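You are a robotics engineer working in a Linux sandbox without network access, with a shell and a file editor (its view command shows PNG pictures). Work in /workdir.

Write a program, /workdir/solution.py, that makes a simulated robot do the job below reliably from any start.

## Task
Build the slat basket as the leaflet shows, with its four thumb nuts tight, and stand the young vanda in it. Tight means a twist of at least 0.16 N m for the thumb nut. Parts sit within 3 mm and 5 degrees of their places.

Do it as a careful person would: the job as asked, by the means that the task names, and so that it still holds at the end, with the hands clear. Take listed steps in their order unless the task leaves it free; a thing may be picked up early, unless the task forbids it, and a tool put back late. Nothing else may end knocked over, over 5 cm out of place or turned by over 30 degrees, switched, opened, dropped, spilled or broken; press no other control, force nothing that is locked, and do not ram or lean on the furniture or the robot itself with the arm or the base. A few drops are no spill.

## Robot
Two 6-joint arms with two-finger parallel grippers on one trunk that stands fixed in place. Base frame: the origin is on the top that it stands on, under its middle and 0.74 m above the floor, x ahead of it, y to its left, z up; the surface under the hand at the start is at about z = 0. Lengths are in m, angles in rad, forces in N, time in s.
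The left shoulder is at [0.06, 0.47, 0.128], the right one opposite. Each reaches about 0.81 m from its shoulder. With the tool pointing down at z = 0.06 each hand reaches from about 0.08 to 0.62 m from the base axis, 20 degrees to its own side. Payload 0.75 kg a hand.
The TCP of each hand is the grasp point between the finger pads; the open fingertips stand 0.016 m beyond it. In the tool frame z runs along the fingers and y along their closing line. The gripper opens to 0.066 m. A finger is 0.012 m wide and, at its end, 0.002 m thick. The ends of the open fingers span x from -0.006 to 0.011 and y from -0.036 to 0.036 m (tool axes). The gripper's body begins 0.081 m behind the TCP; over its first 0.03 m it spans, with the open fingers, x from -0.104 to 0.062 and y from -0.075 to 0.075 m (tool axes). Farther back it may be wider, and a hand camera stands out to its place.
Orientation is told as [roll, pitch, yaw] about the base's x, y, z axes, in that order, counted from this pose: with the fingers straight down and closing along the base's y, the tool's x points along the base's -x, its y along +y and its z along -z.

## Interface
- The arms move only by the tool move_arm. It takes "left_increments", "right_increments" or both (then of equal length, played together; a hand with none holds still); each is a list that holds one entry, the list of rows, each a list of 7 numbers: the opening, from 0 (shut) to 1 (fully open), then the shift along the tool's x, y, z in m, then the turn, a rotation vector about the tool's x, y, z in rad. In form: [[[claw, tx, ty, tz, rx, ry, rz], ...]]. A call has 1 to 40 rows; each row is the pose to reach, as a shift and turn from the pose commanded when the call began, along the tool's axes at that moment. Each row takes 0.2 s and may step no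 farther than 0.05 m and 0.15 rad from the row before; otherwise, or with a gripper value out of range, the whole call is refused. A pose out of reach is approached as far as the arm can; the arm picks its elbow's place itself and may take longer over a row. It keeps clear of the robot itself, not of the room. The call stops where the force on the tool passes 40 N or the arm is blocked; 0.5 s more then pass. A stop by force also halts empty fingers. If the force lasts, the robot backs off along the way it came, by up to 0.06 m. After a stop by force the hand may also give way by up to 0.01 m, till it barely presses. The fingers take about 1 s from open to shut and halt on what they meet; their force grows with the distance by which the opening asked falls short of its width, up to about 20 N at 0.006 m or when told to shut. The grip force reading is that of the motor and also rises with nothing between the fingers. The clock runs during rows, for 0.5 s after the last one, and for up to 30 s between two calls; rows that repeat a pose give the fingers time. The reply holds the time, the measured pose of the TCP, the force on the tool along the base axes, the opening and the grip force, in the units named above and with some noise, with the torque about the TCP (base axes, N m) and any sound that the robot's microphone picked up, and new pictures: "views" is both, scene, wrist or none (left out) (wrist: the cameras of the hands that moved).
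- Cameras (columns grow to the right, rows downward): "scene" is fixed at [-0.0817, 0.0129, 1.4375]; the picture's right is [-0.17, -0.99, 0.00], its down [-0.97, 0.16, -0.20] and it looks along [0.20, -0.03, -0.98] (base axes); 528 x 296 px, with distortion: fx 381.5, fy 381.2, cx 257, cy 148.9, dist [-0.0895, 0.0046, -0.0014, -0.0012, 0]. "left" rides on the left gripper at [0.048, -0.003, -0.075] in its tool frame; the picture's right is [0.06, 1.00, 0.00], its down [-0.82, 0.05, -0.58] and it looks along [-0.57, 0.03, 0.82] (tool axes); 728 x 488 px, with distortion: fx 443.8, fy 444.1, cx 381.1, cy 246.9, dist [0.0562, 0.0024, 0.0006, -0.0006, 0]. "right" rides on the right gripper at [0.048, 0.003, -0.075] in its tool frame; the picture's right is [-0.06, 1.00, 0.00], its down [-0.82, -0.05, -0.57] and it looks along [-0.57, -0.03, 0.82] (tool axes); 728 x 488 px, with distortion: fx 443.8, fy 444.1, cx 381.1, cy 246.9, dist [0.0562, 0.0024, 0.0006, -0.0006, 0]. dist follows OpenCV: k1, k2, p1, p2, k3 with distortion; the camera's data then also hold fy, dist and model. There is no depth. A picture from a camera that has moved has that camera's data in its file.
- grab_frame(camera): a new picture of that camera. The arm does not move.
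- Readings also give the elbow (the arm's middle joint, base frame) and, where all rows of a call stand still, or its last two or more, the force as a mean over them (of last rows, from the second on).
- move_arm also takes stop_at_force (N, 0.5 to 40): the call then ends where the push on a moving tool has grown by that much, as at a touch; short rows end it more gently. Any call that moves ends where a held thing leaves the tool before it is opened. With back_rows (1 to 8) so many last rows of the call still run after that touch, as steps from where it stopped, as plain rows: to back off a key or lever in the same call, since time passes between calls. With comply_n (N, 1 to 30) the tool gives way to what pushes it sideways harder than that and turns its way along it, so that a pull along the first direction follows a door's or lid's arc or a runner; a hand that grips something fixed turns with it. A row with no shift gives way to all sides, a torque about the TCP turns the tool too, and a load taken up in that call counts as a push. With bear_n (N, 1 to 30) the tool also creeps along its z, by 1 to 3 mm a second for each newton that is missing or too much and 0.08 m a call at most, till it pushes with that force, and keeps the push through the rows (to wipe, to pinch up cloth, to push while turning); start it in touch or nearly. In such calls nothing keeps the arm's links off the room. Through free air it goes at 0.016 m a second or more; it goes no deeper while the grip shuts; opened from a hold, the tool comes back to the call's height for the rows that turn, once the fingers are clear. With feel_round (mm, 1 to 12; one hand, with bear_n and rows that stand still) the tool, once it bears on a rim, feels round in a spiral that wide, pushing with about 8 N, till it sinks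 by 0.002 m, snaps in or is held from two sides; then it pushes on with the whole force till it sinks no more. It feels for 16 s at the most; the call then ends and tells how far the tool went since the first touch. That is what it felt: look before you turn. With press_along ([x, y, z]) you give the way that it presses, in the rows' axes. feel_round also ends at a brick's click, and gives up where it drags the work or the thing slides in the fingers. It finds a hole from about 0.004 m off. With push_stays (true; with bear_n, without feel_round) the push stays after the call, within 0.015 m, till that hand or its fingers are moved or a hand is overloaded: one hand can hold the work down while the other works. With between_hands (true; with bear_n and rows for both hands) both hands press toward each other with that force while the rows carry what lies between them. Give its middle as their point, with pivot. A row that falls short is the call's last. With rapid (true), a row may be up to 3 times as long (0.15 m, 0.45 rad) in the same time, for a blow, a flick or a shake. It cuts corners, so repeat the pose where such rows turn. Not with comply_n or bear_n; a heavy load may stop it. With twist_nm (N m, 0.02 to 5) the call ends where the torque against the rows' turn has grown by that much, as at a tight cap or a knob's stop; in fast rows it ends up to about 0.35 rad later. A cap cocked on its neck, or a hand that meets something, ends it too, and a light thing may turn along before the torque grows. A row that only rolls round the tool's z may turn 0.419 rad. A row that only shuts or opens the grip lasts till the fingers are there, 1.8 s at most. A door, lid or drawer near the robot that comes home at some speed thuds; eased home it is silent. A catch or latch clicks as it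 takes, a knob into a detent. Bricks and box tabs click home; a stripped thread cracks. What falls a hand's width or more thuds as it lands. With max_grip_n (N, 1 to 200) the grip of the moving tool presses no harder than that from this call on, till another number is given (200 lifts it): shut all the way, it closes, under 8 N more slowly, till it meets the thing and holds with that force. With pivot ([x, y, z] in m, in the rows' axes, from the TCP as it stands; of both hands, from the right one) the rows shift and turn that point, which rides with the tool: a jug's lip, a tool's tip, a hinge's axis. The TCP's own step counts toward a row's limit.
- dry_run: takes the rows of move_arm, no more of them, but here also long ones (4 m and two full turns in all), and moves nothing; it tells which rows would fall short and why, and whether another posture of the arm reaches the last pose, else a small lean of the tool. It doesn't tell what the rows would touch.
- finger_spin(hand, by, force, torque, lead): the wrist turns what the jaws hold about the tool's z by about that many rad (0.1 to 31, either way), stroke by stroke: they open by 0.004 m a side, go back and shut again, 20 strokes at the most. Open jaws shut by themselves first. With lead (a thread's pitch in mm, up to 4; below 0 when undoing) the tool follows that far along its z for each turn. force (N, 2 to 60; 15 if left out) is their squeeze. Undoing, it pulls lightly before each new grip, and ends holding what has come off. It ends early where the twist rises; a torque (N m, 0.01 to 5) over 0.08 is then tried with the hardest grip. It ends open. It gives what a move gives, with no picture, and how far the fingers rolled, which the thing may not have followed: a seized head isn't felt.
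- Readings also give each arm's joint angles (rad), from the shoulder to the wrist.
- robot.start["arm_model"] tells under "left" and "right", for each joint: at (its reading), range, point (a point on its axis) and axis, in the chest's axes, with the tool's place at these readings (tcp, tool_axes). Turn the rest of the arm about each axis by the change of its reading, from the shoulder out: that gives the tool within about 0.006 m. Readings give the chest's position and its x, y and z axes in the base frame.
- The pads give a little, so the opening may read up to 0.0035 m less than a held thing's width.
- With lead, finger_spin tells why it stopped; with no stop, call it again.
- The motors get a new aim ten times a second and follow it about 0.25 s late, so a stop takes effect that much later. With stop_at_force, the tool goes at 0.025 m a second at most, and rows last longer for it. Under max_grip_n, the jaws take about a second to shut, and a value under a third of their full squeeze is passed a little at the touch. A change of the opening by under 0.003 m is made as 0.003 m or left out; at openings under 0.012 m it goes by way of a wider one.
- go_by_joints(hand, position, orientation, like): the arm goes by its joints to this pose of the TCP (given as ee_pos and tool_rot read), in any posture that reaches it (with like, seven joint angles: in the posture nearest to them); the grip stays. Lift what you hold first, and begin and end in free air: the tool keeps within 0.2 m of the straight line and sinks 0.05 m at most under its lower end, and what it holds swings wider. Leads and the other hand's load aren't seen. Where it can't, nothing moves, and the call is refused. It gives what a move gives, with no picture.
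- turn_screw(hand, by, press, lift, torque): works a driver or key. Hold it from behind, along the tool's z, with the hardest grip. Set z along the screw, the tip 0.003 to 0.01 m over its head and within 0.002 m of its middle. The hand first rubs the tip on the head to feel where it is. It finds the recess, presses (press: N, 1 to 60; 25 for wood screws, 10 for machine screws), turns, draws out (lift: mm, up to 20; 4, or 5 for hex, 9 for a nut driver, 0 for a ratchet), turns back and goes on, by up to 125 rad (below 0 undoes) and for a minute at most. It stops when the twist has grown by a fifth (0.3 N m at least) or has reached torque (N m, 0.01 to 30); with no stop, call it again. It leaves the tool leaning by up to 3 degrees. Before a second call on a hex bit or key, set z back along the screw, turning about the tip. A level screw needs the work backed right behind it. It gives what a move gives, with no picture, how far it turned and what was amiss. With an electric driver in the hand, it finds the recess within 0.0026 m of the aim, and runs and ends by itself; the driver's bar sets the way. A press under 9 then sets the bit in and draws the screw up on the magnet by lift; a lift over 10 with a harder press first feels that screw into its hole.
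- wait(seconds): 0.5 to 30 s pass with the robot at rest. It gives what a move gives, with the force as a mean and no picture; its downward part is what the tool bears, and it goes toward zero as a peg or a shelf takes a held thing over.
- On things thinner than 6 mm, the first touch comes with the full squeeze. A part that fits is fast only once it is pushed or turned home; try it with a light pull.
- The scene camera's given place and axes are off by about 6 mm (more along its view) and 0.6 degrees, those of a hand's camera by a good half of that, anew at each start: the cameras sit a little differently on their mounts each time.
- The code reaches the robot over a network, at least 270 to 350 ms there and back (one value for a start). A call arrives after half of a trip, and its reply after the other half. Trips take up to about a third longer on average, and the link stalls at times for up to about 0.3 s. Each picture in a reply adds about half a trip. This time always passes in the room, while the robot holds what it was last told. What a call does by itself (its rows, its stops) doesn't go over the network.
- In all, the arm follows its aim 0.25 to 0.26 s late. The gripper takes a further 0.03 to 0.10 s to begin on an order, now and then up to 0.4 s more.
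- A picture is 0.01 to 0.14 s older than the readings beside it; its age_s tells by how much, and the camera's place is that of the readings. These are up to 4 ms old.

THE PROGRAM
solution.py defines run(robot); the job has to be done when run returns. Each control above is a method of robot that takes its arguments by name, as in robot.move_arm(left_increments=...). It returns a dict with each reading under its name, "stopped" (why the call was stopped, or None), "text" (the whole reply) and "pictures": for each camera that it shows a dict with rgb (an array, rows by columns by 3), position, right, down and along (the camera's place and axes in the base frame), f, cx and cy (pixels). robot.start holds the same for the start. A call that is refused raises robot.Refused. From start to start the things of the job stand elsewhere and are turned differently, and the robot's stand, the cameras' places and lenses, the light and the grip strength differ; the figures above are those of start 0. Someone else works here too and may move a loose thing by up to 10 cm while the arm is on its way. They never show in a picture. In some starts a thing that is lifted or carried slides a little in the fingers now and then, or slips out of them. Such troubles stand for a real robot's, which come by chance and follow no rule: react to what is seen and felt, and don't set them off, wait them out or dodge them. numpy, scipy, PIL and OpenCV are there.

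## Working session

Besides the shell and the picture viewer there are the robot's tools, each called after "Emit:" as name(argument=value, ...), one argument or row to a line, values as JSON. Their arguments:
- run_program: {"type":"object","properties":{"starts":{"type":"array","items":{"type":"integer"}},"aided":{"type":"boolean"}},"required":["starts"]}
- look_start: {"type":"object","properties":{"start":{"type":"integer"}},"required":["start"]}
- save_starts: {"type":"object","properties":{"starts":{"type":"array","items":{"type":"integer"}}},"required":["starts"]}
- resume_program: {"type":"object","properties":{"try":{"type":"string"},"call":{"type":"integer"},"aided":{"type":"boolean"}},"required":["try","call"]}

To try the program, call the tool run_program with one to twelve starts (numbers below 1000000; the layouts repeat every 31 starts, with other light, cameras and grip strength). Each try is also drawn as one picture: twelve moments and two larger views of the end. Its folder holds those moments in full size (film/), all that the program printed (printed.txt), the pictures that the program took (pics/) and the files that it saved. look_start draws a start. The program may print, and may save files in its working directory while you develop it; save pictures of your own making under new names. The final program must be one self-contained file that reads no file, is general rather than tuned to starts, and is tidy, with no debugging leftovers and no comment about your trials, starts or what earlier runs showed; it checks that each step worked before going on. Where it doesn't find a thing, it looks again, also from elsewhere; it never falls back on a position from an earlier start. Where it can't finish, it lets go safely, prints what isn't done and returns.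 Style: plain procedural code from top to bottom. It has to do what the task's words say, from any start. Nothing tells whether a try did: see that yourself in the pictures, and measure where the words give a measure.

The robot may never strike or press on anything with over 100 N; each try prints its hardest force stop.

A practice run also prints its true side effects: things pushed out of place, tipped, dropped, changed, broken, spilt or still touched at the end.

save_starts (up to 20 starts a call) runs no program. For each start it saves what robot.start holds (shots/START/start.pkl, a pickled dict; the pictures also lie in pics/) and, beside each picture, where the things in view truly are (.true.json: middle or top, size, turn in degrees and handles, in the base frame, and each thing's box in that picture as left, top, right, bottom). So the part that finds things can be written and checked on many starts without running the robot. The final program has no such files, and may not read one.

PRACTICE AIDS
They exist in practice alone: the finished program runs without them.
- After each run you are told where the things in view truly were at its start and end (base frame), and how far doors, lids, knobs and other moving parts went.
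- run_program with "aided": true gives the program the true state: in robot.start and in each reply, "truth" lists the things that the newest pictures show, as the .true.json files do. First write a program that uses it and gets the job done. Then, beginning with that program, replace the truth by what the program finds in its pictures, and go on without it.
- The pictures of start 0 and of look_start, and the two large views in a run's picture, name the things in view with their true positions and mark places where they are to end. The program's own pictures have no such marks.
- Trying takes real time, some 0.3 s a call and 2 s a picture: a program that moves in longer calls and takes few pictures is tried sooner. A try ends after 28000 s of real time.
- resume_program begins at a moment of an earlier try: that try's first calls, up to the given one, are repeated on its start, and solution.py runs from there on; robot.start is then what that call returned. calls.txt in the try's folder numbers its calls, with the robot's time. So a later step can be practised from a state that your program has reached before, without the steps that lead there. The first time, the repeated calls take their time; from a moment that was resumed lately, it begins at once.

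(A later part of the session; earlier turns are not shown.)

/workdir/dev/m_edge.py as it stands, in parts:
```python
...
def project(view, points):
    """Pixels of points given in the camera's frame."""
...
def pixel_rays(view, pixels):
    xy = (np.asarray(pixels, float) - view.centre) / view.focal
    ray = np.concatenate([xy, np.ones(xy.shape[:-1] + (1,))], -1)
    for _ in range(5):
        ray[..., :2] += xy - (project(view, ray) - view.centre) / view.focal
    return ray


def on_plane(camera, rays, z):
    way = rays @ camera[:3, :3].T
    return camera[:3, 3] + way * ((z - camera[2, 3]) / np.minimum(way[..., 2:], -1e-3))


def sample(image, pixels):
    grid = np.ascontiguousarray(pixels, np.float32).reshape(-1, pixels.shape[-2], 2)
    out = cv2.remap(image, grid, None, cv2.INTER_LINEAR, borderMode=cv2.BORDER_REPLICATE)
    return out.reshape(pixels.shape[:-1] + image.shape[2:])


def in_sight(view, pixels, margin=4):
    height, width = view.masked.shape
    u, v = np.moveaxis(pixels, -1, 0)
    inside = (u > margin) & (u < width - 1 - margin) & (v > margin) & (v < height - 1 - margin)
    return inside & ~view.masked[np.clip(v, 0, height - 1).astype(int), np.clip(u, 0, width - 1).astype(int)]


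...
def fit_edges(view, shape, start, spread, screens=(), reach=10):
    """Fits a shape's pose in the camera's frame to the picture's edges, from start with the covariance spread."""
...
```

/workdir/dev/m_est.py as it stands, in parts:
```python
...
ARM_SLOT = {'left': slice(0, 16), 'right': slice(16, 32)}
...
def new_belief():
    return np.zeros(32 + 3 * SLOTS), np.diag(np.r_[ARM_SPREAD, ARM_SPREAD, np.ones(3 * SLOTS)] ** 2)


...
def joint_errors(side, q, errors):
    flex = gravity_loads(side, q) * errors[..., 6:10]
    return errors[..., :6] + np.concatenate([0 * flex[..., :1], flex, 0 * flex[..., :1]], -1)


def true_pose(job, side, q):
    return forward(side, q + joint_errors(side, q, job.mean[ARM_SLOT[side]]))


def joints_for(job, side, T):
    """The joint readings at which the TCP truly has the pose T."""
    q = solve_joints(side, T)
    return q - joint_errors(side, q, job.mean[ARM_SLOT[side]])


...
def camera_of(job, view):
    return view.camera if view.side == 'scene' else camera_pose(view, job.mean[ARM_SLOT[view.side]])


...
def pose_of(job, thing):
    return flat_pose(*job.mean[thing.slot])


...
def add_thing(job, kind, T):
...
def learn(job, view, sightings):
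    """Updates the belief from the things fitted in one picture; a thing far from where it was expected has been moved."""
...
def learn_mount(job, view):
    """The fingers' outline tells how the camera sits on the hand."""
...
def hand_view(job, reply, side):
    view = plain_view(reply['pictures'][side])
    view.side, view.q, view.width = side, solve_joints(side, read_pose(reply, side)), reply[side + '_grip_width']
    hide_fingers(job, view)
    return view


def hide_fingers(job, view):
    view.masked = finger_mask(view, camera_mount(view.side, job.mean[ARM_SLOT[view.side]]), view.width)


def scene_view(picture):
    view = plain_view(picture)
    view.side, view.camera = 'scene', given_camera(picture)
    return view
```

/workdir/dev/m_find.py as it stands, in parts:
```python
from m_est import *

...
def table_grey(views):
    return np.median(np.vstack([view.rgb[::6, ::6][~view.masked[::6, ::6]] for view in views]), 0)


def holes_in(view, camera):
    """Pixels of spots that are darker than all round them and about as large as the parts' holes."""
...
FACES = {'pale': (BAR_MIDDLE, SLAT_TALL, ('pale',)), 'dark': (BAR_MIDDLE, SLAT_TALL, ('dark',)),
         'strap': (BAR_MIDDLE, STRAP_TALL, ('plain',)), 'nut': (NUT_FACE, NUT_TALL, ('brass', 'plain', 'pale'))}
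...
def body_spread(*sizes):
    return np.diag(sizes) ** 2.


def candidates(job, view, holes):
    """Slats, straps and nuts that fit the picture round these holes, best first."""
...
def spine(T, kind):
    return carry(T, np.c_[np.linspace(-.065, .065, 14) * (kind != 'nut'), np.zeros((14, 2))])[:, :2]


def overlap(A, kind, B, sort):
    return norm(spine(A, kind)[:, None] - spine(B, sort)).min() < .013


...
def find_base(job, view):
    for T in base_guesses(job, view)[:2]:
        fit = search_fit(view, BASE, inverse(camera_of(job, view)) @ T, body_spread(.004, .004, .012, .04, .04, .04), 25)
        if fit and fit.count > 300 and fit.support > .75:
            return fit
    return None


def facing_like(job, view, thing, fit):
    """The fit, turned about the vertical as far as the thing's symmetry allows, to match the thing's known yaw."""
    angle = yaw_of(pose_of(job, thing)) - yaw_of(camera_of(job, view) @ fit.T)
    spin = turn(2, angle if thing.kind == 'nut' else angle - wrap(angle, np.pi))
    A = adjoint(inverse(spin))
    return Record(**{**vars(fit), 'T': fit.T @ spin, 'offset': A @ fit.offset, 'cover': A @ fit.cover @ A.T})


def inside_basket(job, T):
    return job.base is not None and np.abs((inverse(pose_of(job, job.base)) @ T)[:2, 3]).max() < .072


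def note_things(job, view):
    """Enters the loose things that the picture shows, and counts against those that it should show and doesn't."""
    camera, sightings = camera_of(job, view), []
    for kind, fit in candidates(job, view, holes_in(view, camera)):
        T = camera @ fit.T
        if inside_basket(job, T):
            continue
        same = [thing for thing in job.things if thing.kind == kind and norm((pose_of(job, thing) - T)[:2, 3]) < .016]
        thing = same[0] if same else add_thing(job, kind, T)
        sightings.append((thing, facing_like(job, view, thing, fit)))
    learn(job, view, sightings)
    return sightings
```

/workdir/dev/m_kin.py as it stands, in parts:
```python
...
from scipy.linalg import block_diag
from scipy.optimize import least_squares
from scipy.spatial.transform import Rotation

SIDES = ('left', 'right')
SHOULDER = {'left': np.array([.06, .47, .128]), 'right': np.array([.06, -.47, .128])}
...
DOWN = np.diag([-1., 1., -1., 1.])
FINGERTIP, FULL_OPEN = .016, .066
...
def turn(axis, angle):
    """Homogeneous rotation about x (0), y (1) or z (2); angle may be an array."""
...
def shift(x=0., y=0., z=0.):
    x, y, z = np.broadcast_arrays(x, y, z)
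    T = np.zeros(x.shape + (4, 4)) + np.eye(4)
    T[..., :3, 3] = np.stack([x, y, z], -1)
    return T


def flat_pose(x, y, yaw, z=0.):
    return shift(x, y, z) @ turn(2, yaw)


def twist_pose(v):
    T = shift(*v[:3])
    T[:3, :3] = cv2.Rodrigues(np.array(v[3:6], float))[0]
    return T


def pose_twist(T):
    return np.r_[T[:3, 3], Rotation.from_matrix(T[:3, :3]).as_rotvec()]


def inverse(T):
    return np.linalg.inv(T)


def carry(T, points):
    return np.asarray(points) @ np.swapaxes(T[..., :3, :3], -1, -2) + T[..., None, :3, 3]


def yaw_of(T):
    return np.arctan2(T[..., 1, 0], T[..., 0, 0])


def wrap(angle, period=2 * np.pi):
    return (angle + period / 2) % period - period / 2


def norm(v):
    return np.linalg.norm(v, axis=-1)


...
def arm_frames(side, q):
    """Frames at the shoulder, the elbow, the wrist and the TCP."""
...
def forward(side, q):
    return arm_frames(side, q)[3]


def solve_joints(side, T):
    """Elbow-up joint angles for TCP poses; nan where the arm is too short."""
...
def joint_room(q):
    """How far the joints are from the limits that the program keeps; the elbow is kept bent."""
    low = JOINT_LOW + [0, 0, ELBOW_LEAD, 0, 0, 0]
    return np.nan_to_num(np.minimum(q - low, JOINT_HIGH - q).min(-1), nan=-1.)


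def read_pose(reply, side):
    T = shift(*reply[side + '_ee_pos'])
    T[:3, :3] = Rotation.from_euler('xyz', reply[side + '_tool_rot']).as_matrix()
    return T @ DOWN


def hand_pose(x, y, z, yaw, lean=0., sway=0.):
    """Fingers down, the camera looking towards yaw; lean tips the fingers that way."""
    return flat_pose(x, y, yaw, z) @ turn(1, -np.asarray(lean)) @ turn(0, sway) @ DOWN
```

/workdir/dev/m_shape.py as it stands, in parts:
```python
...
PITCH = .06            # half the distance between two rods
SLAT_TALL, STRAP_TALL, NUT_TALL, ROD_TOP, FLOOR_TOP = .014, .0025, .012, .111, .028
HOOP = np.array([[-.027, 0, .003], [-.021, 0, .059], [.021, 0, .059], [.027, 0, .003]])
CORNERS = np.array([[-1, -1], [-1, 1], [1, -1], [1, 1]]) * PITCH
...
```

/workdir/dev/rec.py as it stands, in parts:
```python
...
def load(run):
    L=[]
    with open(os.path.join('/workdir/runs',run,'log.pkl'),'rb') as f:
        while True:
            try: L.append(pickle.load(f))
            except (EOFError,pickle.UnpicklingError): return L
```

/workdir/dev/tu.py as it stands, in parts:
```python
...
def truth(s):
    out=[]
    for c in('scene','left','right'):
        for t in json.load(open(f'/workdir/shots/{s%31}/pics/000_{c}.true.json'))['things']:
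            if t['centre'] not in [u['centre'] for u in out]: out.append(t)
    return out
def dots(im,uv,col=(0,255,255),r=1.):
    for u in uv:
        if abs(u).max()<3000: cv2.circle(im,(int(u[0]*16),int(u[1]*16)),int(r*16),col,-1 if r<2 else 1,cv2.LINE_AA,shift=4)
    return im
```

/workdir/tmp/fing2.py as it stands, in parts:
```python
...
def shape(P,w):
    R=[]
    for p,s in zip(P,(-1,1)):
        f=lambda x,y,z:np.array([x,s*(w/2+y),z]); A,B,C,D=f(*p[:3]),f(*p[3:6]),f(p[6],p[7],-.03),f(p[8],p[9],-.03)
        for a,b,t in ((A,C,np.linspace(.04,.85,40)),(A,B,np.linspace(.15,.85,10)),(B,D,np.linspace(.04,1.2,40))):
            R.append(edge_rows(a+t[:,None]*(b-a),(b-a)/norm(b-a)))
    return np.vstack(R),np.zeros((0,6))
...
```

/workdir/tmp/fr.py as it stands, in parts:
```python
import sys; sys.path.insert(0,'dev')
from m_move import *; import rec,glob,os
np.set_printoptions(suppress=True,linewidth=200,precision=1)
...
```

View /workdir/tmp/a.png

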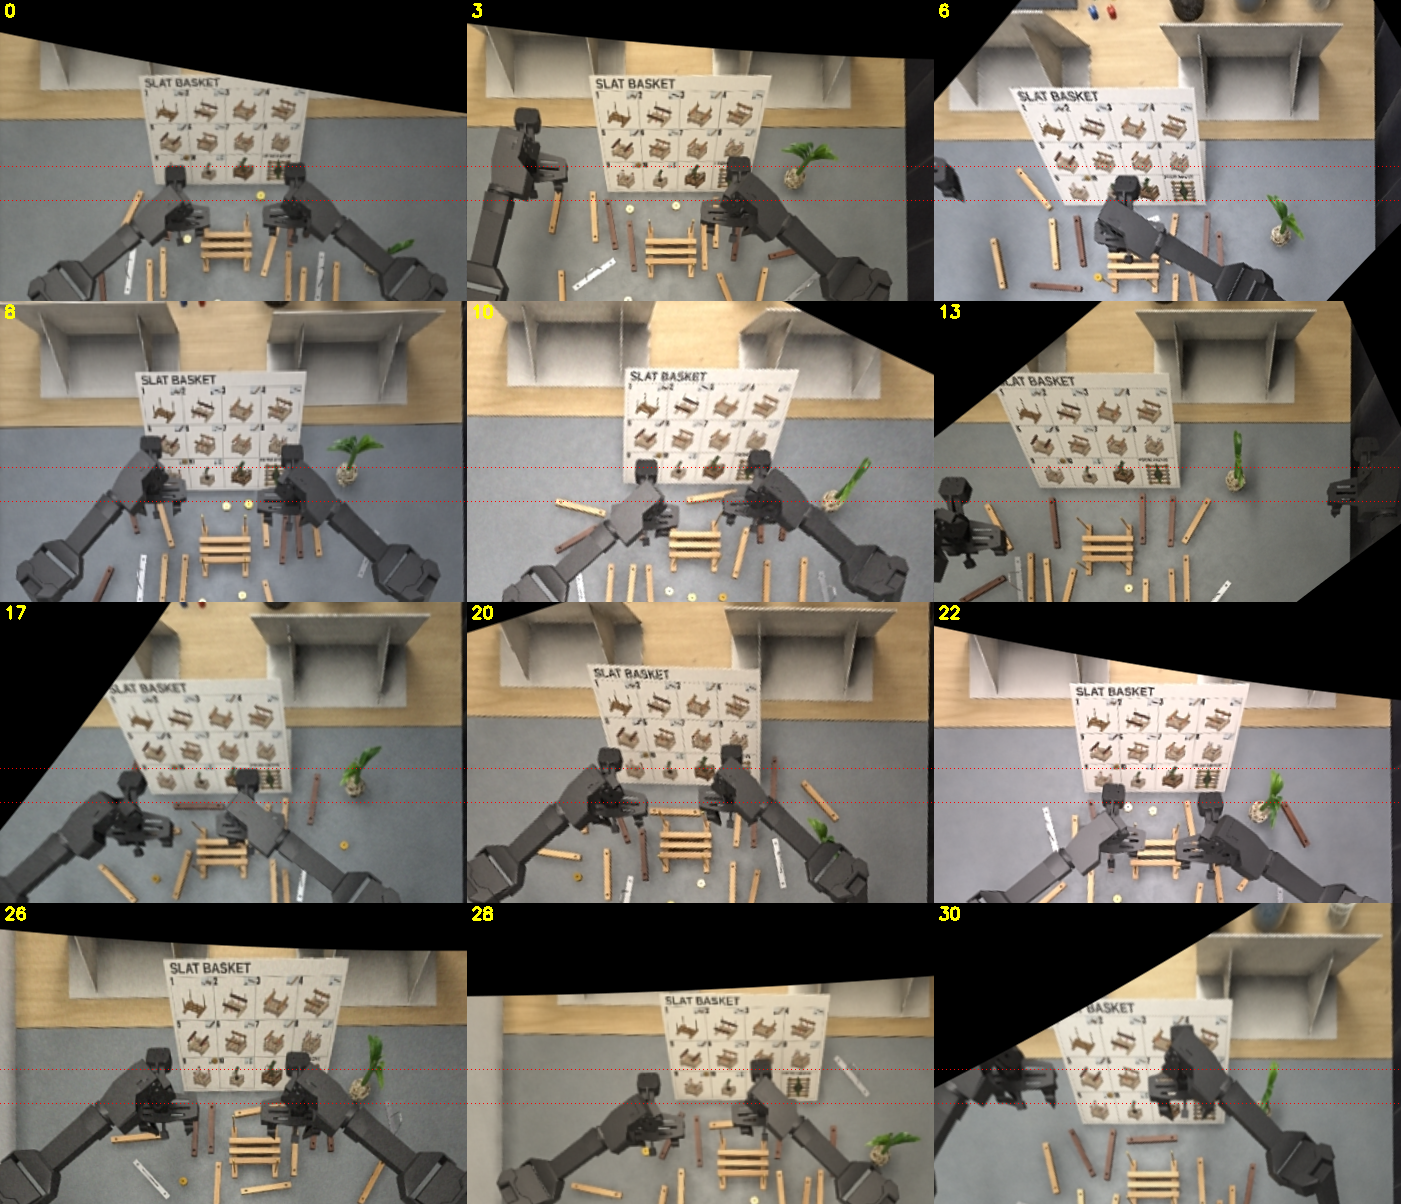

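```bash
cd /workdir; cat > dev/m_plan.py <<'E'
from m_est import *

# ---------------------------------------------------------------- keeping clear: the hand as solids, the room as balls

TRAVEL_GAP, ROOM_HALF_WIDTH, SHELF_DEPTH = .02, .69, .36
LEAFLET_HALF_WIDTH, LEAFLET_TALL, LEAFLET_LEAN = .215, .33, .42


def frustum(z0, first, z1, second):
    """Outward planes and corners of the solid between two rectangles (x from, x to, y from, y to), z0 > z1."""
    planes = [[0, 0, 1, -z0], [0, 0, -1, z1]]
    for k in range(4):
        slope = (second[k] - first[k]) / (z1 - z0)
        planes.append(np.array([k < 2, k >= 2, -slope, slope * z0 - first[k]]) * (-1, 1)[k % 2] / np.hypot(1, slope))
    return np.array(planes), np.array([[r[i], r[j], z] for z, r in ((z0, first), (z1, second)) for i in (0, 1) for j in (2, 3)])


def block(x0, x1, y0, y1, z0, z1):
    return frustum(z1, (x0, x1, y0, y1), z0, (x0, x1, y0, y1))


def moved_solid(solid, T):
    return solid[0] @ inverse(T), carry(T, solid[1])


HAND_BODY = [block(-.032, .032, -.078, .078, -.14, -.078), block(.03, .066, -.026, .026, -.14, -.07),
             block(-.108, -.03, -.045, .045, -.16, -.096), block(-.05, .05, -.05, .05, -.25, -.14)]
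FINGER = [frustum(.0165, (-.004, .01, 0, .003), -.03, (-.019, .018, 0, .024)), frustum(-.03, (-.019, .018, 0, .024), -.081, (-.029, .029, 0, .031))]
SOLIDS = {'pale': [block(-.075, .075, -.008, .008, 0, SLAT_TALL)], 'nut': [block(-.011, .011, -.011, .011, 0, NUT_TALL)],
          'strap': [block(-.075, .075, -.008, .008, 0, STRAP_TALL), block(-.027, .027, -.002, .002, 0, .061)],
          'vanda': [block(-.027, .027, -.027, .027, 0, .05), frustum(.2, (-.088, .088, -.016, .016), .11, (-.02, .02, -.012, .012))]}
SOLIDS['dark'] = SOLIDS['pale']


def hand_solids(opening, load=None):
    fingers = [moved_solid(part, np.diag([1., sign, 1, 1]) @ shift(y=opening / 2)) for part in FINGER for sign in (-1, 1)]
    return HAND_BODY + fingers + ([moved_solid(part, load.pose) for part in SOLIDS[load.kind]] if load else [])


def chain(a, b, radius, step=None):
    count = int(norm(np.subtract(b, a)) / (step or radius)) + 2
    return np.c_[np.linspace(a, b, count), np.full(count, radius)]


def moved_balls(balls, T):
    return np.c_[carry(T, balls[:, :3]), balls[:, 3]]


SLAT_BALLS = chain((-.067, 0, .0055), (.067, 0, .0055), .009)
BALLS = {'pale': SLAT_BALLS, 'dark': SLAT_BALLS, 'nut': np.array([[0, 0, .002, .0135]]),
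         'strap': np.vstack([chain((-.068, 0, -.005), (.068, 0, -.005), .01)] + [chain(a, b, .0025, .007) for a, b in zip(HOOP, HOOP[1:])]),
         'vanda': np.vstack([[[0, 0, .022, .031]], chain((0, 0, .05), (0, 0, .13), .007)]
                            + [chain((0, 0, .125), (x, 0, z), .015) for x, z in ((-.075, .17), (-.045, .185), (0, .185), (.045, .185), (.075, .17))]),
         'base': np.vstack([moved_balls(SLAT_BALLS, shift(y=y)) for y in (-PITCH, PITCH)]
                           + [moved_balls(SLAT_BALLS, flat_pose(x, 0, np.pi / 2, SLAT_TALL)) for x in (-.029, 0, .029)]
                           + [chain((x, y, .016), (x, y, ROD_TOP - .0025), .0025, .007) for x, y in CORNERS])}
FIXTURES = np.vstack([chain((0, 0, 0), (0, 0, .03), .055), chain((0, 0, 0), (-.04, 0, .7), .045)]
                     + [chain((*at[:2], z), (*at[:2], z + .001), r, 1) for at in SHOULDER.values() for z, r in ((-.06, .11), (.04, .065), (.12, .075))])


def leaflet_balls(T):
    rows = [chain((0, -LEAFLET_HALF_WIDTH + .012, up), (0, LEAFLET_HALF_WIDTH - .012, up), .02, .025) for up in np.linspace(.01, LEAFLET_TALL - .01, 13)]
    return moved_balls(np.vstack(rows), T @ turn(1, LEAFLET_LEAN) @ shift(x=.014))


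def true_frames(job, side, q):
    return arm_frames(side, q + joint_errors(side, q, job.mean[ARM_SLOT[side]]))


def arm_balls(job, arm):
    shoulder, elbow, wrist, tcp = true_frames(job, arm.side, arm.q)
    hand = [chain((0, 0, 0), (0, 0, -.06), .035), chain((0, -.045, -.105), (0, .045, -.105), .04), chain((.04, 0, -.095), (-.075, 0, -.125), .04), chain((0, 0, -.14), (0, 0, -.2), .055)]
    return np.vstack([chain(shoulder[:3, 3], elbow[:3, 3], .055), chain(elbow[:3, 3], wrist[:3, 3], .05), moved_balls(np.vstack(hand), tcp)])


def other_arm(job, arm):
    return job.arms[SIDES[arm.side == 'left']]


def room_balls(job, skip=()):
    """Balls that fill everything standing on the table."""
    balls = [FIXTURES, job.leaflet_balls] + [moved_balls(BALLS[thing.kind], pose_of(job, thing)) for thing in job.things if thing not in skip]
    if job.base not in skip:
        balls += [moved_balls(BALLS[kind], pose_of(job, job.base) @ seat) for kind, seat in job.placed]
    return np.vstack(balls)


def gap_to_segment(a, b, balls):
    way, offset = (b - a)[:, None], balls[:, :3] - a[:, None]
    along = np.clip((offset * way).sum(-1) / (way * way).sum(-1), 0, 1)
    return (norm(offset - along[..., None] * way) - balls[:, 3]).min(1, initial=1.)


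def clearance(job, side, q, solids, balls, floor=0.):
    """For each row of joints, the least distance of the hand's solids and the arm from the balls, the table and the walls."""
    shoulder, elbow, wrist, tcp = true_frames(job, side, np.atleast_2d(q))
    planes, corners = np.array([solid[0] for solid in solids], np.float32), carry(tcp, np.vstack([solid[1] for solid in solids]))
    low, high = corners.min((0, 1)) - .04, corners.max((0, 1)) + .04
    near = balls[((balls[:, :3] + balls[:, 3:] > low) & (balls[:, :3] - balls[:, 3:] < high)).all(1)]
    local = carry(inverse(tcp), near[:, :3]).astype(np.float32)
    depth = np.max([local @ planes[:, k, :3].T + planes[:, k, 3] for k in range(6)], 0)
    tall = balls[(balls[:, 2] + balls[:, 3] > .07) & (norm(balls[:, :2] - SHOULDER[side][:2]) > .01)]
    room = carry(inverse(job.room), corners)
    return np.min([(depth - near[:, 3:]).min((1, 2), initial=.04), corners[..., 2].min(1) - floor,
                   ROOM_HALF_WIDTH - np.abs(room[..., 1]).max(1), SHELF_DEPTH - room[..., 0].max(1),
                   gap_to_segment(shoulder[:, :3, 3], elbow[:, :3, 3], tall) - .06, gap_to_segment(elbow[:, :3, 3], wrist[:, :3, 3], tall) - .055], 0)


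def dense_path(side, path, step=.012):
    rows = [path[:1]]
    for a, b in zip(path, path[1:]):
        rows.append(np.linspace(a, b, int(np.abs(b - a) @ [.45, .45, .3, .2, .2, .1] / step) + 2)[1:])
    return np.vstack(rows)


def route(job, arm, goal, floor=0.):
    """Joint waypoints to the goal that keep the travel gap, less only near the ends; None where there is no way."""
    solids, start = hand_solids(max(arm.opening, arm.width), arm.load), arm.q
    balls = np.vstack([room_balls(job), arm_balls(job, other_arm(job, arm))])
    ends = clearance(job, arm.side, np.array([start, goal]), solids, balls, floor) - .0015
    lifts = job.dice.normal([0, -.3, 0, 0, 0, 0], [.15, .25, .3, .1, .1, .2], (330, 2, 6)) * np.linspace(.15, 1.4, 330)[:, None, None]
    lifts[..., 4] -= lifts[..., 1] + lifts[..., 2]
    shares = np.sort(np.clip(job.dice.uniform(-.3, 1.3, (330, 2, 1)), 0, 1), 1)
    vias = start + shares * (goal - start) + lifts
    for via in [vias[0, :0]] + [via[k % 3 == 1:2 - (k % 3 == 2)] for k, via in enumerate(vias) if joint_room(via).min() > .03]:
        path = np.vstack([start, via, goal])
        q = dense_path(arm.side, path)
        run = np.r_[0, np.cumsum(norm(np.diff(forward(arm.side, q)[:, :3, 3], axis=0)))]
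        need = np.minimum(TRAVEL_GAP, np.minimum(ends[0] + .15 * run, ends[1] + .15 * (run[-1] - run)))
        if all((clearance(job, arm.side, q[k::4], solids, balls, floor) >= need[k::4]).all() for k in range(min(4, len(q)))):
            return path[1:]
    return None


def blocked_sight(job, eye, points, skip=()):
    """Which points lie behind something tall."""
    balls = room_balls(job, skip)
    return gap_to_segment(np.broadcast_to(eye, points.shape), points, balls[balls[:, 2] + balls[:, 3] > .04]) < .004
E
cat > dev/m_move.py <<'E'
from m_plan import *

# ---------------------------------------------------------------- moving an arm

START_SAG = np.array([0., -.012, -.008, 0., 0., 0.])
START_PLAY = np.array([.0025, .012, .009, .003, .004, .004])


def new_arm(side):
    return Record(side=side, q=None, command=None, edge=np.zeros(6), sag=START_SAG.copy(), play=START_PLAY.copy(),
                  opening=FULL_OPEN, width=FULL_OPEN, force=np.zeros(3), load=None, parked=False, view=None)


def take_readings(job, reply):
    for arm in job.arms.values():
        arm.q = solve_joints(arm.side, read_pose(reply, arm.side))
        arm.width, arm.force = reply[arm.side + '_grip_width'], np.array(reply[arm.side + '_force'])
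        if arm.side in reply.get('pictures', {}):
            arm.view = hand_view(job, reply, arm.side)
    return reply


def play_rows(job, arm, commands, **options):
    """Sends joint commands, one for each row, as increments of the tool."""
    origin = inverse(forward(arm.side, arm.command))
    rows = [[arm.opening / FULL_OPEN, *map(float, pose_twist(origin @ T))] for T in forward(arm.side, np.array(commands))]
    options[arm.side + '_increments'] = [rows]
    reply = take_readings(job, job.robot.move_arm(**options))
    arm.command, arm.parked = commands[-1], False
    if reply['stopped']:
        log('STOPPED', reply['stopped'])  #D
        forget_command(arm)
    return reply


def forget_command(arm):
    arm.command, arm.edge = arm.q + arm.sag, np.zeros(6)


def fix_command(job, arm, q):
    """A short move by joints makes the commanded pose known exactly."""
    T = forward(arm.side, q + arm.sag)
    rpy = Rotation.from_matrix((T @ DOWN)[:3, :3]).as_euler('xyz')
    take_readings(job, job.robot.go_by_joints(hand=arm.side, position=T[:3, 3].tolist(), orientation=rpy.tolist()))
    arm.command, arm.edge = q + arm.sag, np.zeros(6)


def spaced(side, path, step):
    """Resamples a joint path into rows no longer than step, easing in and out."""
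    fine = np.vstack([np.linspace(a, b, 12, endpoint=False) for a, b in zip(path, path[1:])] + [path[-1]])
    T = forward(side, fine)
    spin = Rotation.from_matrix((inverse(T[:-1]) @ T[1:])[:, :3, :3]).magnitude()
    length = np.r_[0, np.cumsum(np.maximum(norm(np.diff(T[:, :3, 3], axis=0)) / step, spin / min(.105, 4 * step)) + 1e-9)]
    count = int(length[-1] + 1.9) if length[-1] > .5 else 1
    pace = np.ones(count)
    pace[[0, -1]] = .5
    marks = np.cumsum(pace) / pace.sum() * length[-1]
    return np.stack([np.interp(marks, length, fine[:, j]) for j in range(6)], 1)


def follow(job, arm, path, step=.032, look=False, free=True, **options):
    """Takes the arm's readings along a joint path, leading each joint by its friction."""
    rows = spaced(arm.side, np.vstack([arm.q, path]), step)
    parts = np.array_split(rows, (len(rows) + 33) // 34)
    for part in parts:
        last = part is parts[-1]
        commands, before, begin = [], arm.q, arm.q
        for q in part:
            arm.edge = np.clip(arm.edge + (q - before) / .0006, -1, 1)
            commands.append(q + arm.sag + arm.edge * arm.play)
            before = q
        reply = play_rows(job, arm, commands + commands[-1:] * (last + (last and look)), views='wrist' if look and last else 'none', **options)
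        if reply['stopped']:
            return False
        if free and last:
            miss = np.clip(part[-1] - arm.q, -.02, .02) * (np.abs(arm.edge) == 1)
            arm.sag += .5 * miss
            arm.play = np.clip(arm.play + .12 * miss * arm.edge * (np.abs(part[-1] - begin) > .004), .5 * START_PLAY, 2 * START_PLAY)
    return True


def nudge(job, arm, change, rows=1, look=False, **options):
    """Changes only some joints; the commands of the others stay as they are."""
    edge = np.where(change == 0, arm.edge, np.sign(change))
    taken_up = arm.command + (edge - arm.edge) * arm.play
    commands, arm.edge = list(np.linspace(taken_up, taken_up + change, rows + 1)[1:]), edge
    return not play_rows(job, arm, commands + commands[-1:] * (1 + look), views='wrist' if look else 'none', **options)['stopped']


def set_opening(job, arm, opening, look=False):
    arm.opening = opening
    play_rows(job, arm, [arm.command] * (2 + look), views='wrist' if look else 'none')


def tool_pose(job, arm):
    return true_pose(job, arm.side, arm.q)


def straight(job, arm, T, step=.012, **options):
    """Moves the tool along a straight line to the true pose T."""
    now = tool_pose(job, arm)
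    spin = pose_twist(inverse(now) @ T)[3:]
    poses = np.array([shift(*(s * (T - now)[:3, 3])) @ now @ twist_pose(np.r_[0, 0, 0, s * spin]) for s in np.linspace(0, 1, 7)[1:]])
    path = joints_for(job, arm.side, poses)
    path = path[np.isfinite(path).all(1)]
    return len(path) > 0 and follow(job, arm, path, step, **options)


def travel(job, arm, goal, look=False, floor=0.):
    path = route(job, arm, goal, floor)
    if path is None:  #D
        log('NO ROUTE', arm.side, goal)  #D
    return path is not None and follow(job, arm, path, look=look)


def park(job, arm):
    if not arm.parked:
        arm.parked = travel(job, arm, park_joints(arm.side))


def park_joints(side):
    return solve_joints(side, hand_pose(.3, .36 if side == 'left' else -.36, .33, 0, -.2))
E
python3 - <<'E'
s=open('/workdir/dev/m_kin.py').read()
s=s.replace("from scipy.optimize import least_squares\n","").replace("from scipy.spatial.transform import Rotation\n","from scipy.spatial.transform import Rotation\nfrom dbg import log, checkpoint, picture  #D\n")
open('/workdir/dev/m_kin.py','w').write(s)
s=open('/workdir/dev/m_find.py').read()
s=s.replace("from m_est import *","from m_move import *")
open('/workdir/dev/m_find.py','w').write(s)
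E
cat > dev/dbg.py <<'E'
import pickle,time,os,numpy as np
np.set_printoptions(suppress=True,linewidth=220,precision=1)
S=dict(robot=None,f=None)
def fmt(a):
    return f'{a:.2f}' if isinstance(a,(float,np.floating)) else str(a)
def log(*a):
    r=S['robot']
    if r is None: print(*map(fmt,a)); return
    if S['f'] is None: S['f']=open('dbg.txt','w')
    print(r.n-1,f"{r.last['t']:.0f}s",*map(fmt,a),file=S['f'],flush=True)
def checkpoint(job,tag):
    r=S['robot']
    if r is None: return
    rob=job.robot; job.robot=None; views={s:a.view for s,a in job.arms.items()}
    pickle.dump(job,open(f'job_{r.n-1:04d}_{tag}.pkl','wb')); job.robot=rob
    log('CHECKPOINT',tag,'cpu',round(time.process_time()))
def picture(name,im):
    import cv2; r=S['robot']
    cv2.imwrite(f'dbg_{r.n-1 if r else 0:04d}_{name}.jpg',im[...,::-1])
E
sed -n 1,30p runs/007_start0/calls.txt | cut -c1-150; du -sh runs; df -h . | tail -1; ls runs/007_start0
```

```text
1 1.0 s go_by_joints
2 3.8 s move_arm
3 4.9 s go_by_joints
4 7.8 s move_arm
5 11.8 s move_arm
6 16.0 s move_arm
7 19.4 s move_arm
8 22.6 s move_arm
9 27.4 s move_arm
10 31.0 s move_arm
11 34.8 s move_arm
12 38.6 s move_arm
13 41.6 s move_arm
14 45.6 s move_arm
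15 48.6 s move_arm
16 50.0 s move_arm
17 51.3 s move_arm
18 52.5 s move_arm
19 54.2 s move_arm
20 55.4 s move_arm
21 56.6 s move_arm
22 58.5 s move_arm
23 60.5 s move_arm
24 62.9 s move_arm
25 65.5 s move_arm
26 69.5 s move_arm
27 73.7 s move_arm
28 77.1 s move_arm
29 80.3 s move_arm
30 85.1 s move_arm
516M	runs
/dev/vda        252G  2.1G   80G   3% /
calls.txt
film
film.png
log.pkl
pics
printed.txt
solution.py
```

```bash
cd /workdir; python3 - <<'E'
s=open('dev/m_find.py').read()
a=s.index('def inside_basket')
s=s[:a]+'''def inside_basket(job, T):
    return np.abs((inverse(pose_of(job, job.base)) @ T)[:2, 3]).max() < .072


def drop_thing(job, thing):
    job.things = [other for other in job.things if other is not thing]


def note_things(job, view):
    """Enters the loose things that the picture shows, and counts against those that it should show and doesn't."""
    camera, sightings = camera_of(job, view), []
    holes = holes_in(view, camera)
    holes = holes[~blocked_sight(job, camera[:3, 3], on_plane(camera, pixel_rays(view, holes), .012), loose_parts(job))]
    for kind, fit in candidates(job, view, holes):
        T = camera @ fit.T
        if inside_basket(job, T) or abs(T[2, 3]) > .008:
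            continue
        same = [thing for thing in job.things if thing.kind == kind and norm((pose_of(job, thing) - T)[:2, 3]) < .016]
        thing = same[0] if same else add_thing(job, kind, T)
        sightings.append((thing, facing_like(job, view, thing, fit)))
    learn(job, view, sightings)
    found = [thing for thing, _ in sightings]
    for thing in loose_parts(job):
        if all(thing is not other for other in found):
            T = pose_of(job, thing)
            line = np.c_[spine(T, thing.kind), np.full(14, .01)]
            shown = in_sight(view, project(view, carry(inverse(camera), line)), 25) & (norm(line - camera[:3, 3]) < 1.5 * camera[2, 3])
            thing.missed += shown.all() and not blocked_sight(job, camera[:3, 3], line, [thing]).any()
            if thing.missed > (thing.seen > 1) or any(overlap(T, thing.kind, pose_of(job, other), other.kind) for other in found):
                log('forget', thing.kind, thing.name, thing.seen, T[:2, 3] * 1000)  #D
                drop_thing(job, thing)
    return found


def loose_parts(job):
    return [thing for thing in job.things if thing.kind in FACES]


def find_leaflet(job, view):
    """The pose of the leaflet's lower edge: a bright band behind the base."""
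    x, y = np.mgrid[.06:.42:.003, -.42:.42:.003]
    pixels = project(view, carry(inverse(view.camera) @ job.room, np.dstack([x, y, 0 * x])))
    light = sample(view.lab[..., 0], pixels)
    light = np.clip(light / np.median(light[x < .15]), 1, 1.35).astype(np.float32)
    ahead, aside = np.mgrid[-15:16, -85:86] * .003
    sheet = (ahead > 0) & (np.abs(aside) < LEAFLET_HALF_WIDTH)
    score = cv2.filter2D(light, -1, np.where(sheet, 1 / sheet.sum(), -1 / (~sheet).sum()).astype(np.float32))
    best = np.argmax(np.where((x < .3) & (np.abs(y) < .15), score, -1))
    return job.room @ shift(x.flat[best], y.flat[best])


def green_of(job, view):
    red, green, blue = np.moveaxis(cv2.GaussianBlur(view.rgb / job.grey[view.side], (0, 0), 1), -1, 0)
    return np.clip((green - np.maximum(red, blue)) / (green + .06) / .08 - 1.5, -1, 1).astype(np.float32)


def green_votes(job, views, points, blur=0):
    """For each point, how green the pictures are there, summed over those that show it."""
    votes = np.zeros(points.shape[:-1])
    for view in views:
        if not hasattr(view, 'green'):
            view.green = green_of(job, view)
        seen = carry(inverse(camera_of(job, view)), points)
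        pixels = project(view, seen)
        votes += sample(cv2.GaussianBlur(view.green, (0, 0), blur) if blur else view.green, pixels) * (in_sight(view, pixels) & (seen[..., 2] > .05))
    return votes


def find_vanda(job, views):
    """The pose of the vanda from its green stem over the root ball and its fan of leaves; None if the pictures don't agree on one."""
    x, y = np.mgrid[-.1:.7:.006, -.66:.66:.006]
    for span, blur in ((.012, 0), (0, 4)):
        stem = np.mean([green_votes(job, views, np.dstack([x, y, z + 0 * x]), blur) for z in np.linspace(.062, .13, 6)], 0)
        ball = green_votes(job, views, np.dstack([x, y, .02 + 0 * x]), blur)
        best = np.argmax(stem - .3 * np.maximum(ball, 0))
        spot, sure = (x.flat[best], y.flat[best]), stem.flat[best]
        x, y = np.mgrid[-span:span:25j, -span:span:25j] + np.reshape(spot, (2, 1, 1))
    poses = flat_pose(*spot, np.radians(np.arange(180)))
    fan = np.array([[r * np.sin(a), 0, .115 + r * np.cos(a)] for r in (.045, .06, .075) for a in np.linspace(-1, 1, 15)])
    return poses[np.argmax(green_votes(job, views, carry(poses, fan), 3).sum(1))] if sure > .9 else None
'''
open('dev/m_find.py','w').write(s)
s=open('dev/m_plan.py').read()
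s=s.replace("""    balls = [FIXTURES, job.leaflet_balls] + [moved_balls(BALLS[thing.kind], pose_of(job, thing)) for thing in job.things if thing not in skip]
    if job.base not in skip:
        balls += [moved_balls(BALLS[kind], pose_of(job, job.base) @ seat) for kind, seat in job.placed]
    return np.vstack(balls)""","""    things = [thing for thing in job.things if all(thing is not other for other in skip)]
    balls = [FIXTURES, job.leaflet_balls] + [moved_balls(BALLS[thing.kind], pose_of(job, thing)) for thing in things]
    if any(thing is job.base for thing in things):
        balls += [moved_balls(BALLS[kind], pose_of(job, job.base) @ seat) for kind, seat in job.placed]
    return np.vstack(balls)""")
open('dev/m_plan.py','w').write(s)
E
cat > tmp/t2.py <<'E'
import sys; sys.path.insert(0,'dev')
from m_find import *; from tu import *
ims=[]
for s in map(int,sys.argv[1:]):
    L=rec.load(f'007_start{s}'); job=Record(things=[],names=0,base=None,placed=[],grey={}); job.mean,job.cover=new_belief(); t0=time.time()
    V={side:[hand_view(job,r,side) for n,kw,r in L[1:] if side in r.get('pictures',{})][:9] for side in SIDES}
    for side in SIDES:
        ok=[learn_mount(job,v) for v in V[side][2:4]]
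        for v in V[side]: hide_fingers(job,v)
        job.grey[side]=table_grey(V[side][:6])
    F=[(v,find_base(job,v)) for side in SIDES for v in [V[side][k] for k in (1,7,0)]]; F=[(v,f) for v,f in F if f]
    job.base=add_thing(job,'base',camera_of(job,F[0][0])@F[0][1].T); prior=job.cover.copy()
    for it in range(3):
        job.cover=prior.copy()
        for v,f in F: learn(job,v,[(job.base,facing_like(job,v,job.base,f))])
    job.room=pose_of(job,job.base); lf=find_leaflet(job,scene_view(L[0][2]['pictures']['scene'])); job.leaflet_balls=leaflet_balls(lf)
    t1=time.time(); T=find_vanda(job,V['left'][:6]+V['right'][:6]); t1=time.time()-t1
    tr=truth(s); tv=[t for t in tr if 'vanda' in t['name']]
    if T is not None:
        add_thing(job,'vanda',T); print('   vanda',T[:2,3]*1000,np.degrees(yaw_of(T)),tv and (tv[0]['centre'],tv[0]['yaw']%180),round(t1,1))
        for v in V['right']:
            B=moved_balls(BALLS['vanda'],T); px=project(v,carry(inverse(camera_of(job,v)),B[:,:3]))
            if in_sight(v,px).mean()>.8:
                c=px.mean(0).astype(int); im=dots(v.rgb.copy(),px,(255,0,255)); ims.append(cv2.getRectSubPix(im,(300,300),(float(c[0]),float(c[1]))))
    for side in SIDES:
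        for v in V[side][:6]: note_things(job,v)
    print(s,len(F),'base',job.mean[job.base.slot]*1000,'leaflet',(inverse(job.room)@lf)[:2,3]*1000,'t',round(time.time()-t0))
    E=[]; extra=[]
    for th in loose_parts(job):
        p=job.mean[th.slot]; t=min(tr,key=lambda t:norm(p[:2]-t['centre'][:2])); d=p[:2]-t['centre'][:2]
        if norm(d)<.015 and th.kind[:4] in t['name']: E.append(np.r_[d*1000,np.degrees(wrap(p[2]-np.radians(t['yaw']),np.pi))*(th.kind!='nut'),th.seen])
        else: extra.append((th.kind,th.seen))
    E=np.array(E); print('  ',[sum(t.kind==k for t in job.things) for k in FACES],'mean',E.mean(0),'sd',E.std(0),'minseen',E[:,3].min(),extra)
sheet(ims[:20],5,'tmp/a.png',scale=1)
E
python3 tmp/t2.py 0 2 3 4 5 7 8 9 12 13
```

```text
   vanda [ 286. -405.] 121.0 ([0.295, -0.412, 0.1], 112.0) 0.7
0 6 base [352.02  30.41  -0.53] leaflet [258. -15.] t 10
   [8, 4, 2, 4] mean [-1.03  1.76 -0.09  4.13] sd [0.48 0.7  0.31 1.31] minseen 2.0 [('nut', 5), ('nut', 4), ('nut', 5)]
   vanda [ 558. -337.] 32.0 ([0.536, -0.375, 0.1], 96.0) 0.6
forget nut 20 1 [ 528.69 -391.39]
2 6 base [350.93 -20.62   0.43] leaflet [252. 102.] t 11
   [8, 4, 2, 6] mean [-2.25  0.73 -0.02  4.33] sd [0.51 0.7  0.27 1.25] minseen 2.0 [('nut', 5), ('nut', 4), ('nut', 4), ('nut', 2), ('nut', 1)]
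   vanda [ 572. -295.] 53.0 ([0.574, -0.287, 0.1], 73.0) 0.7
3 6 base [354.58  78.17 -10.41] leaflet [168.  84.] t 9
   [8, 4, 2, 5] mean [ 1.56 -1.   -0.66  4.6 ] sd [2.61 1.36 0.29 1.25] minseen 3.0 [('nut', 5), ('nut', 2), ('nut', 4), ('nut', 1)]
   vanda [ 517. -278.] 126.0 ([0.514, -0.281, 0.1], 126.0) 0.6
forget pale 2 1 [130.   246.58]
forget pale 16 1 [128.86 246.84]
4 6 base [305.94  80.75   6.41] leaflet [177.   3.] t 9
   [7, 4, 2, 4] mean [3.1  1.54 0.26 4.43] sd [1.42 1.09 0.26 1.24] minseen 2.0 [('nut', 3), ('nut', 4), ('nut', 3)]
   vanda [ 393. -510.] 73.0 ([0.408, -0.485, 0.1], 89.0) 0.7
forget pale 3 1 [451.48 269.06]
5 6 base [351.61 -71.26  -1.55] leaflet [198. -78.] t 8
   [6, 4, 2, 5] mean [-1.65  0.06  0.1   4.31] sd [0.59 0.73 0.28 1.59] minseen 2.0 [('nut', 5), ('nut', 5), ('nut', 4), ('nut', 1)]
   vanda [ 484. -450.] 66.0 ([0.476, -0.452, 0.1], 64.0) 0.7
forget nut 9 1 [148.87 -42.11]
7 6 base [356.92 -65.84  10.25] leaflet [225.  87.] t 9
   [8, 4, 2, 5] mean [3.58 4.73 0.47 3.8 ] sd [2.16 1.41 0.37 1.64] minseen 1.0 [('nut', 3), ('nut', 7), ('nut', 4), ('nut', 1)]
   vanda [ 587. -324.] 49.00000000000001 ([0.578, -0.329, 0.1], 85.0) 0.7
8 6 base [354.68  31.76   7.47] leaflet [237.  21.] t 10
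   [8, 4, 2, 5] mean [1.69 2.31 0.43 4.4 ] sd [1.73 1.21 0.3  0.88] minseen 2.0 [('nut', 5), ('nut', 4), ('nut', 4), ('nut', 1)]
   vanda [ 517. -444.] 42.0 ([0.516, -0.436, 0.1], 43.0) 0.7
9 6 base [353.57 -74.92  -7.93] leaflet [243. -21.] t 9
   [8, 4, 2, 5] mean [ 0.35 -3.59 -0.33  4.13] sd [2.19 1.31 0.31 1.36] minseen 2.0 [('nut', 4), ('nut', 4), ('nut', 5), ('nut', 1)]
   vanda [ 476. -228.] 18.0 ([0.473, -0.229, 0.1], 11.0) 0.6
forget pale 14 4 [252.79 252.92]
12 6 base [312.97  77.98   4.24] leaflet [ 255. -129.] t 10
   [7, 4, 2, 5] mean [ 9.34 -1.86  0.41  5.  ] sd [1.1  1.32 0.3  1.73] minseen 2.0 [('nut', 4), ('nut', 7), ('nut', 5), ('nut', 1)]
13 5 base [353.55 176.95 -14.14] leaflet [186.   9.] t 11
   [8, 4, 2, 8] mean [ 0.92 -0.68 -0.8   4.07] sd [3.48 1.81 0.41 1.44] minseen 1.0 [('nut', 4), ('nut', 5), ('nut', 4), ('nut', 1), ('nut', 1), ('nut', 1), ('nut', 1)]
```

View /workdir/tmp/a.png

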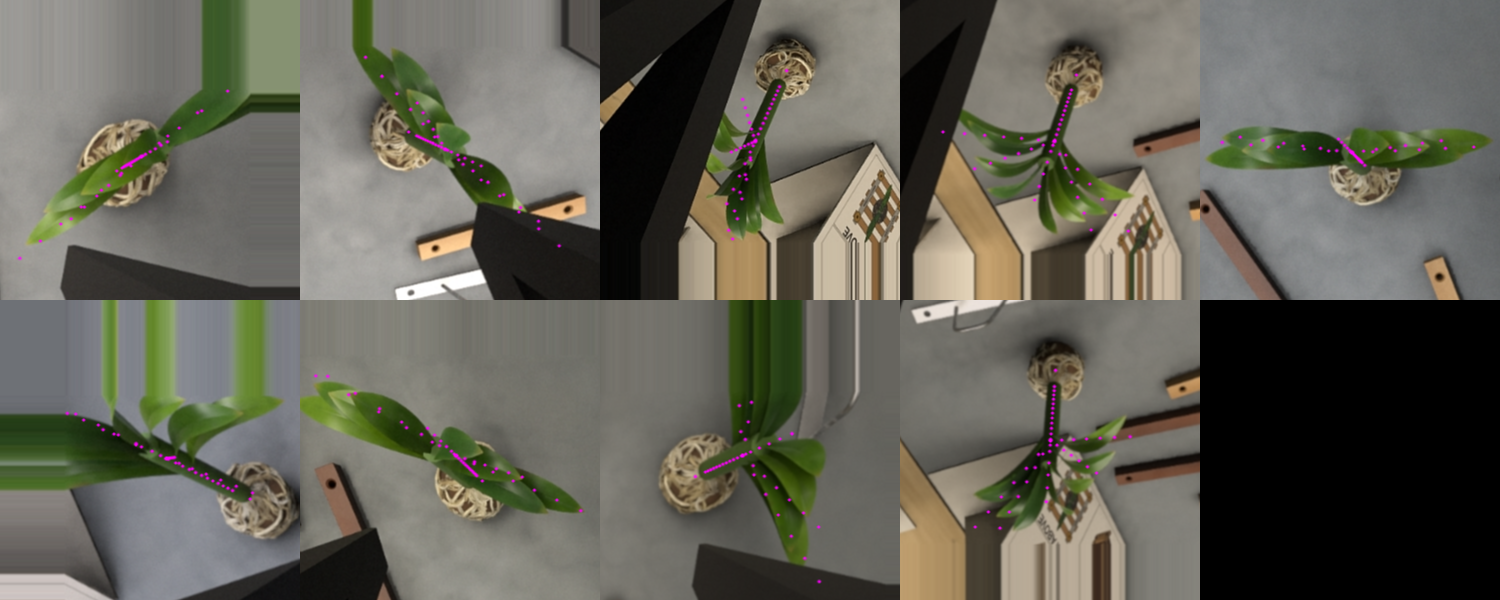

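```bash
cd /workdir; cat > tmp/t5.py <<'E'
import sys; sys.path.insert(0,'dev')
from m_find import *; from tu import *
D=[]
for s in (0,2,3,4,5,7,8,9,12,13):
    L=rec.load(f'007_start{s}'); job=Record(things=[],names=0,base=None,placed=[],grey={}); job.mean,job.cover=new_belief(); t0=time.time()
    V={side:[hand_view(job,r,side) for n,kw,r in L[1:] if side in r.get('pictures',{})][:9] for side in SIDES}
    for side in SIDES:
        ok=[learn_mount(job,v) for v in V[side][2:4]]
        for v in V[side]: hide_fingers(job,v)
        job.grey[side]=table_grey(V[side][:6])
    F=[(v,find_base(job,v)) for side in SIDES for v in [V[side][k] for k in (1,7,0)]]; F=[(v,f) for v,f in F if f]
    job.base=add_thing(job,'base',camera_of(job,F[0][0])@F[0][1].T); prior=job.cover.copy()
    for it in range(3):
        job.cover=prior.copy()
        for v,f in F: learn(job,v,[(job.base,facing_like(job,v,job.base,f))])
    job.room=pose_of(job,job.base); job.leaflet_balls=leaflet_balls(job.room@shift(x=.195))
    pickle.dump((job,[[Record(**{k:a for k,a in vars(v).items()}) for v in V[side]] for side in SIDES]),open(f'tmp/cal{s}.pkl','wb'))
    for side in SIDES:
        for v in V[side]: note_things(job,v)
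    for th in job.things:
        if th.kind in('nut','strap') and th.seen>2:
            for side in SIDES:
                for v in V[side]:
                    T=inverse(camera_of(job,v))@pose_of(job,th); px=project(v,carry(T,SHAPES[th.kind][0][:,:3]))
                    if in_sight(v,px).mean()>(.95 if th.kind=='nut' else .7) and T[2,3]>0: D.append((th.kind,norm(T[:3,3]),s,v,T))
pickle.dump(D,open('tmp/ns.pkl','wb'))
E
python3 tmp/t5.py >/dev/null; cat > tmp/t6.py <<'E'
import sys; sys.path.insert(0,'dev')
from m_find import *; from tu import *
D=pickle.load(open('tmp/ns.pkl','rb')); ims=[]
for kind,size,n in (('nut',.04,10),('strap',.17,10)):
    for _,d,s,v,T in sorted([d for d in D if d[0]==kind],key=lambda d:d[1])[:n]:
        f=fit_edges(v,SHAPES[kind],T,body_spread(.002,.002,.001,.005,.005,.02),reach=6)
        c=project(v,carry(f.T,[[0,0,.006 if kind=='nut' else .02]]))[0]; k=300/(size*444/T[2,3])
        im=cv2.warpAffine(v.rgb,np.array([[k,0,150-k*c[0]],[0,k,150-k*c[1]]]),(300,300),flags=cv2.INTER_CUBIC)
        px=(project(v,carry(f.T,f.points))-c)*k+150; dots(im,px[f.matched],(0,255,255),.9); dots(im,px[~f.matched],(255,0,255),.9); ims.append(im)
sheet(ims,5,'tmp/a.png',scale=1)
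E
python3 tmp/t6.py
```

```text
(no output)
```

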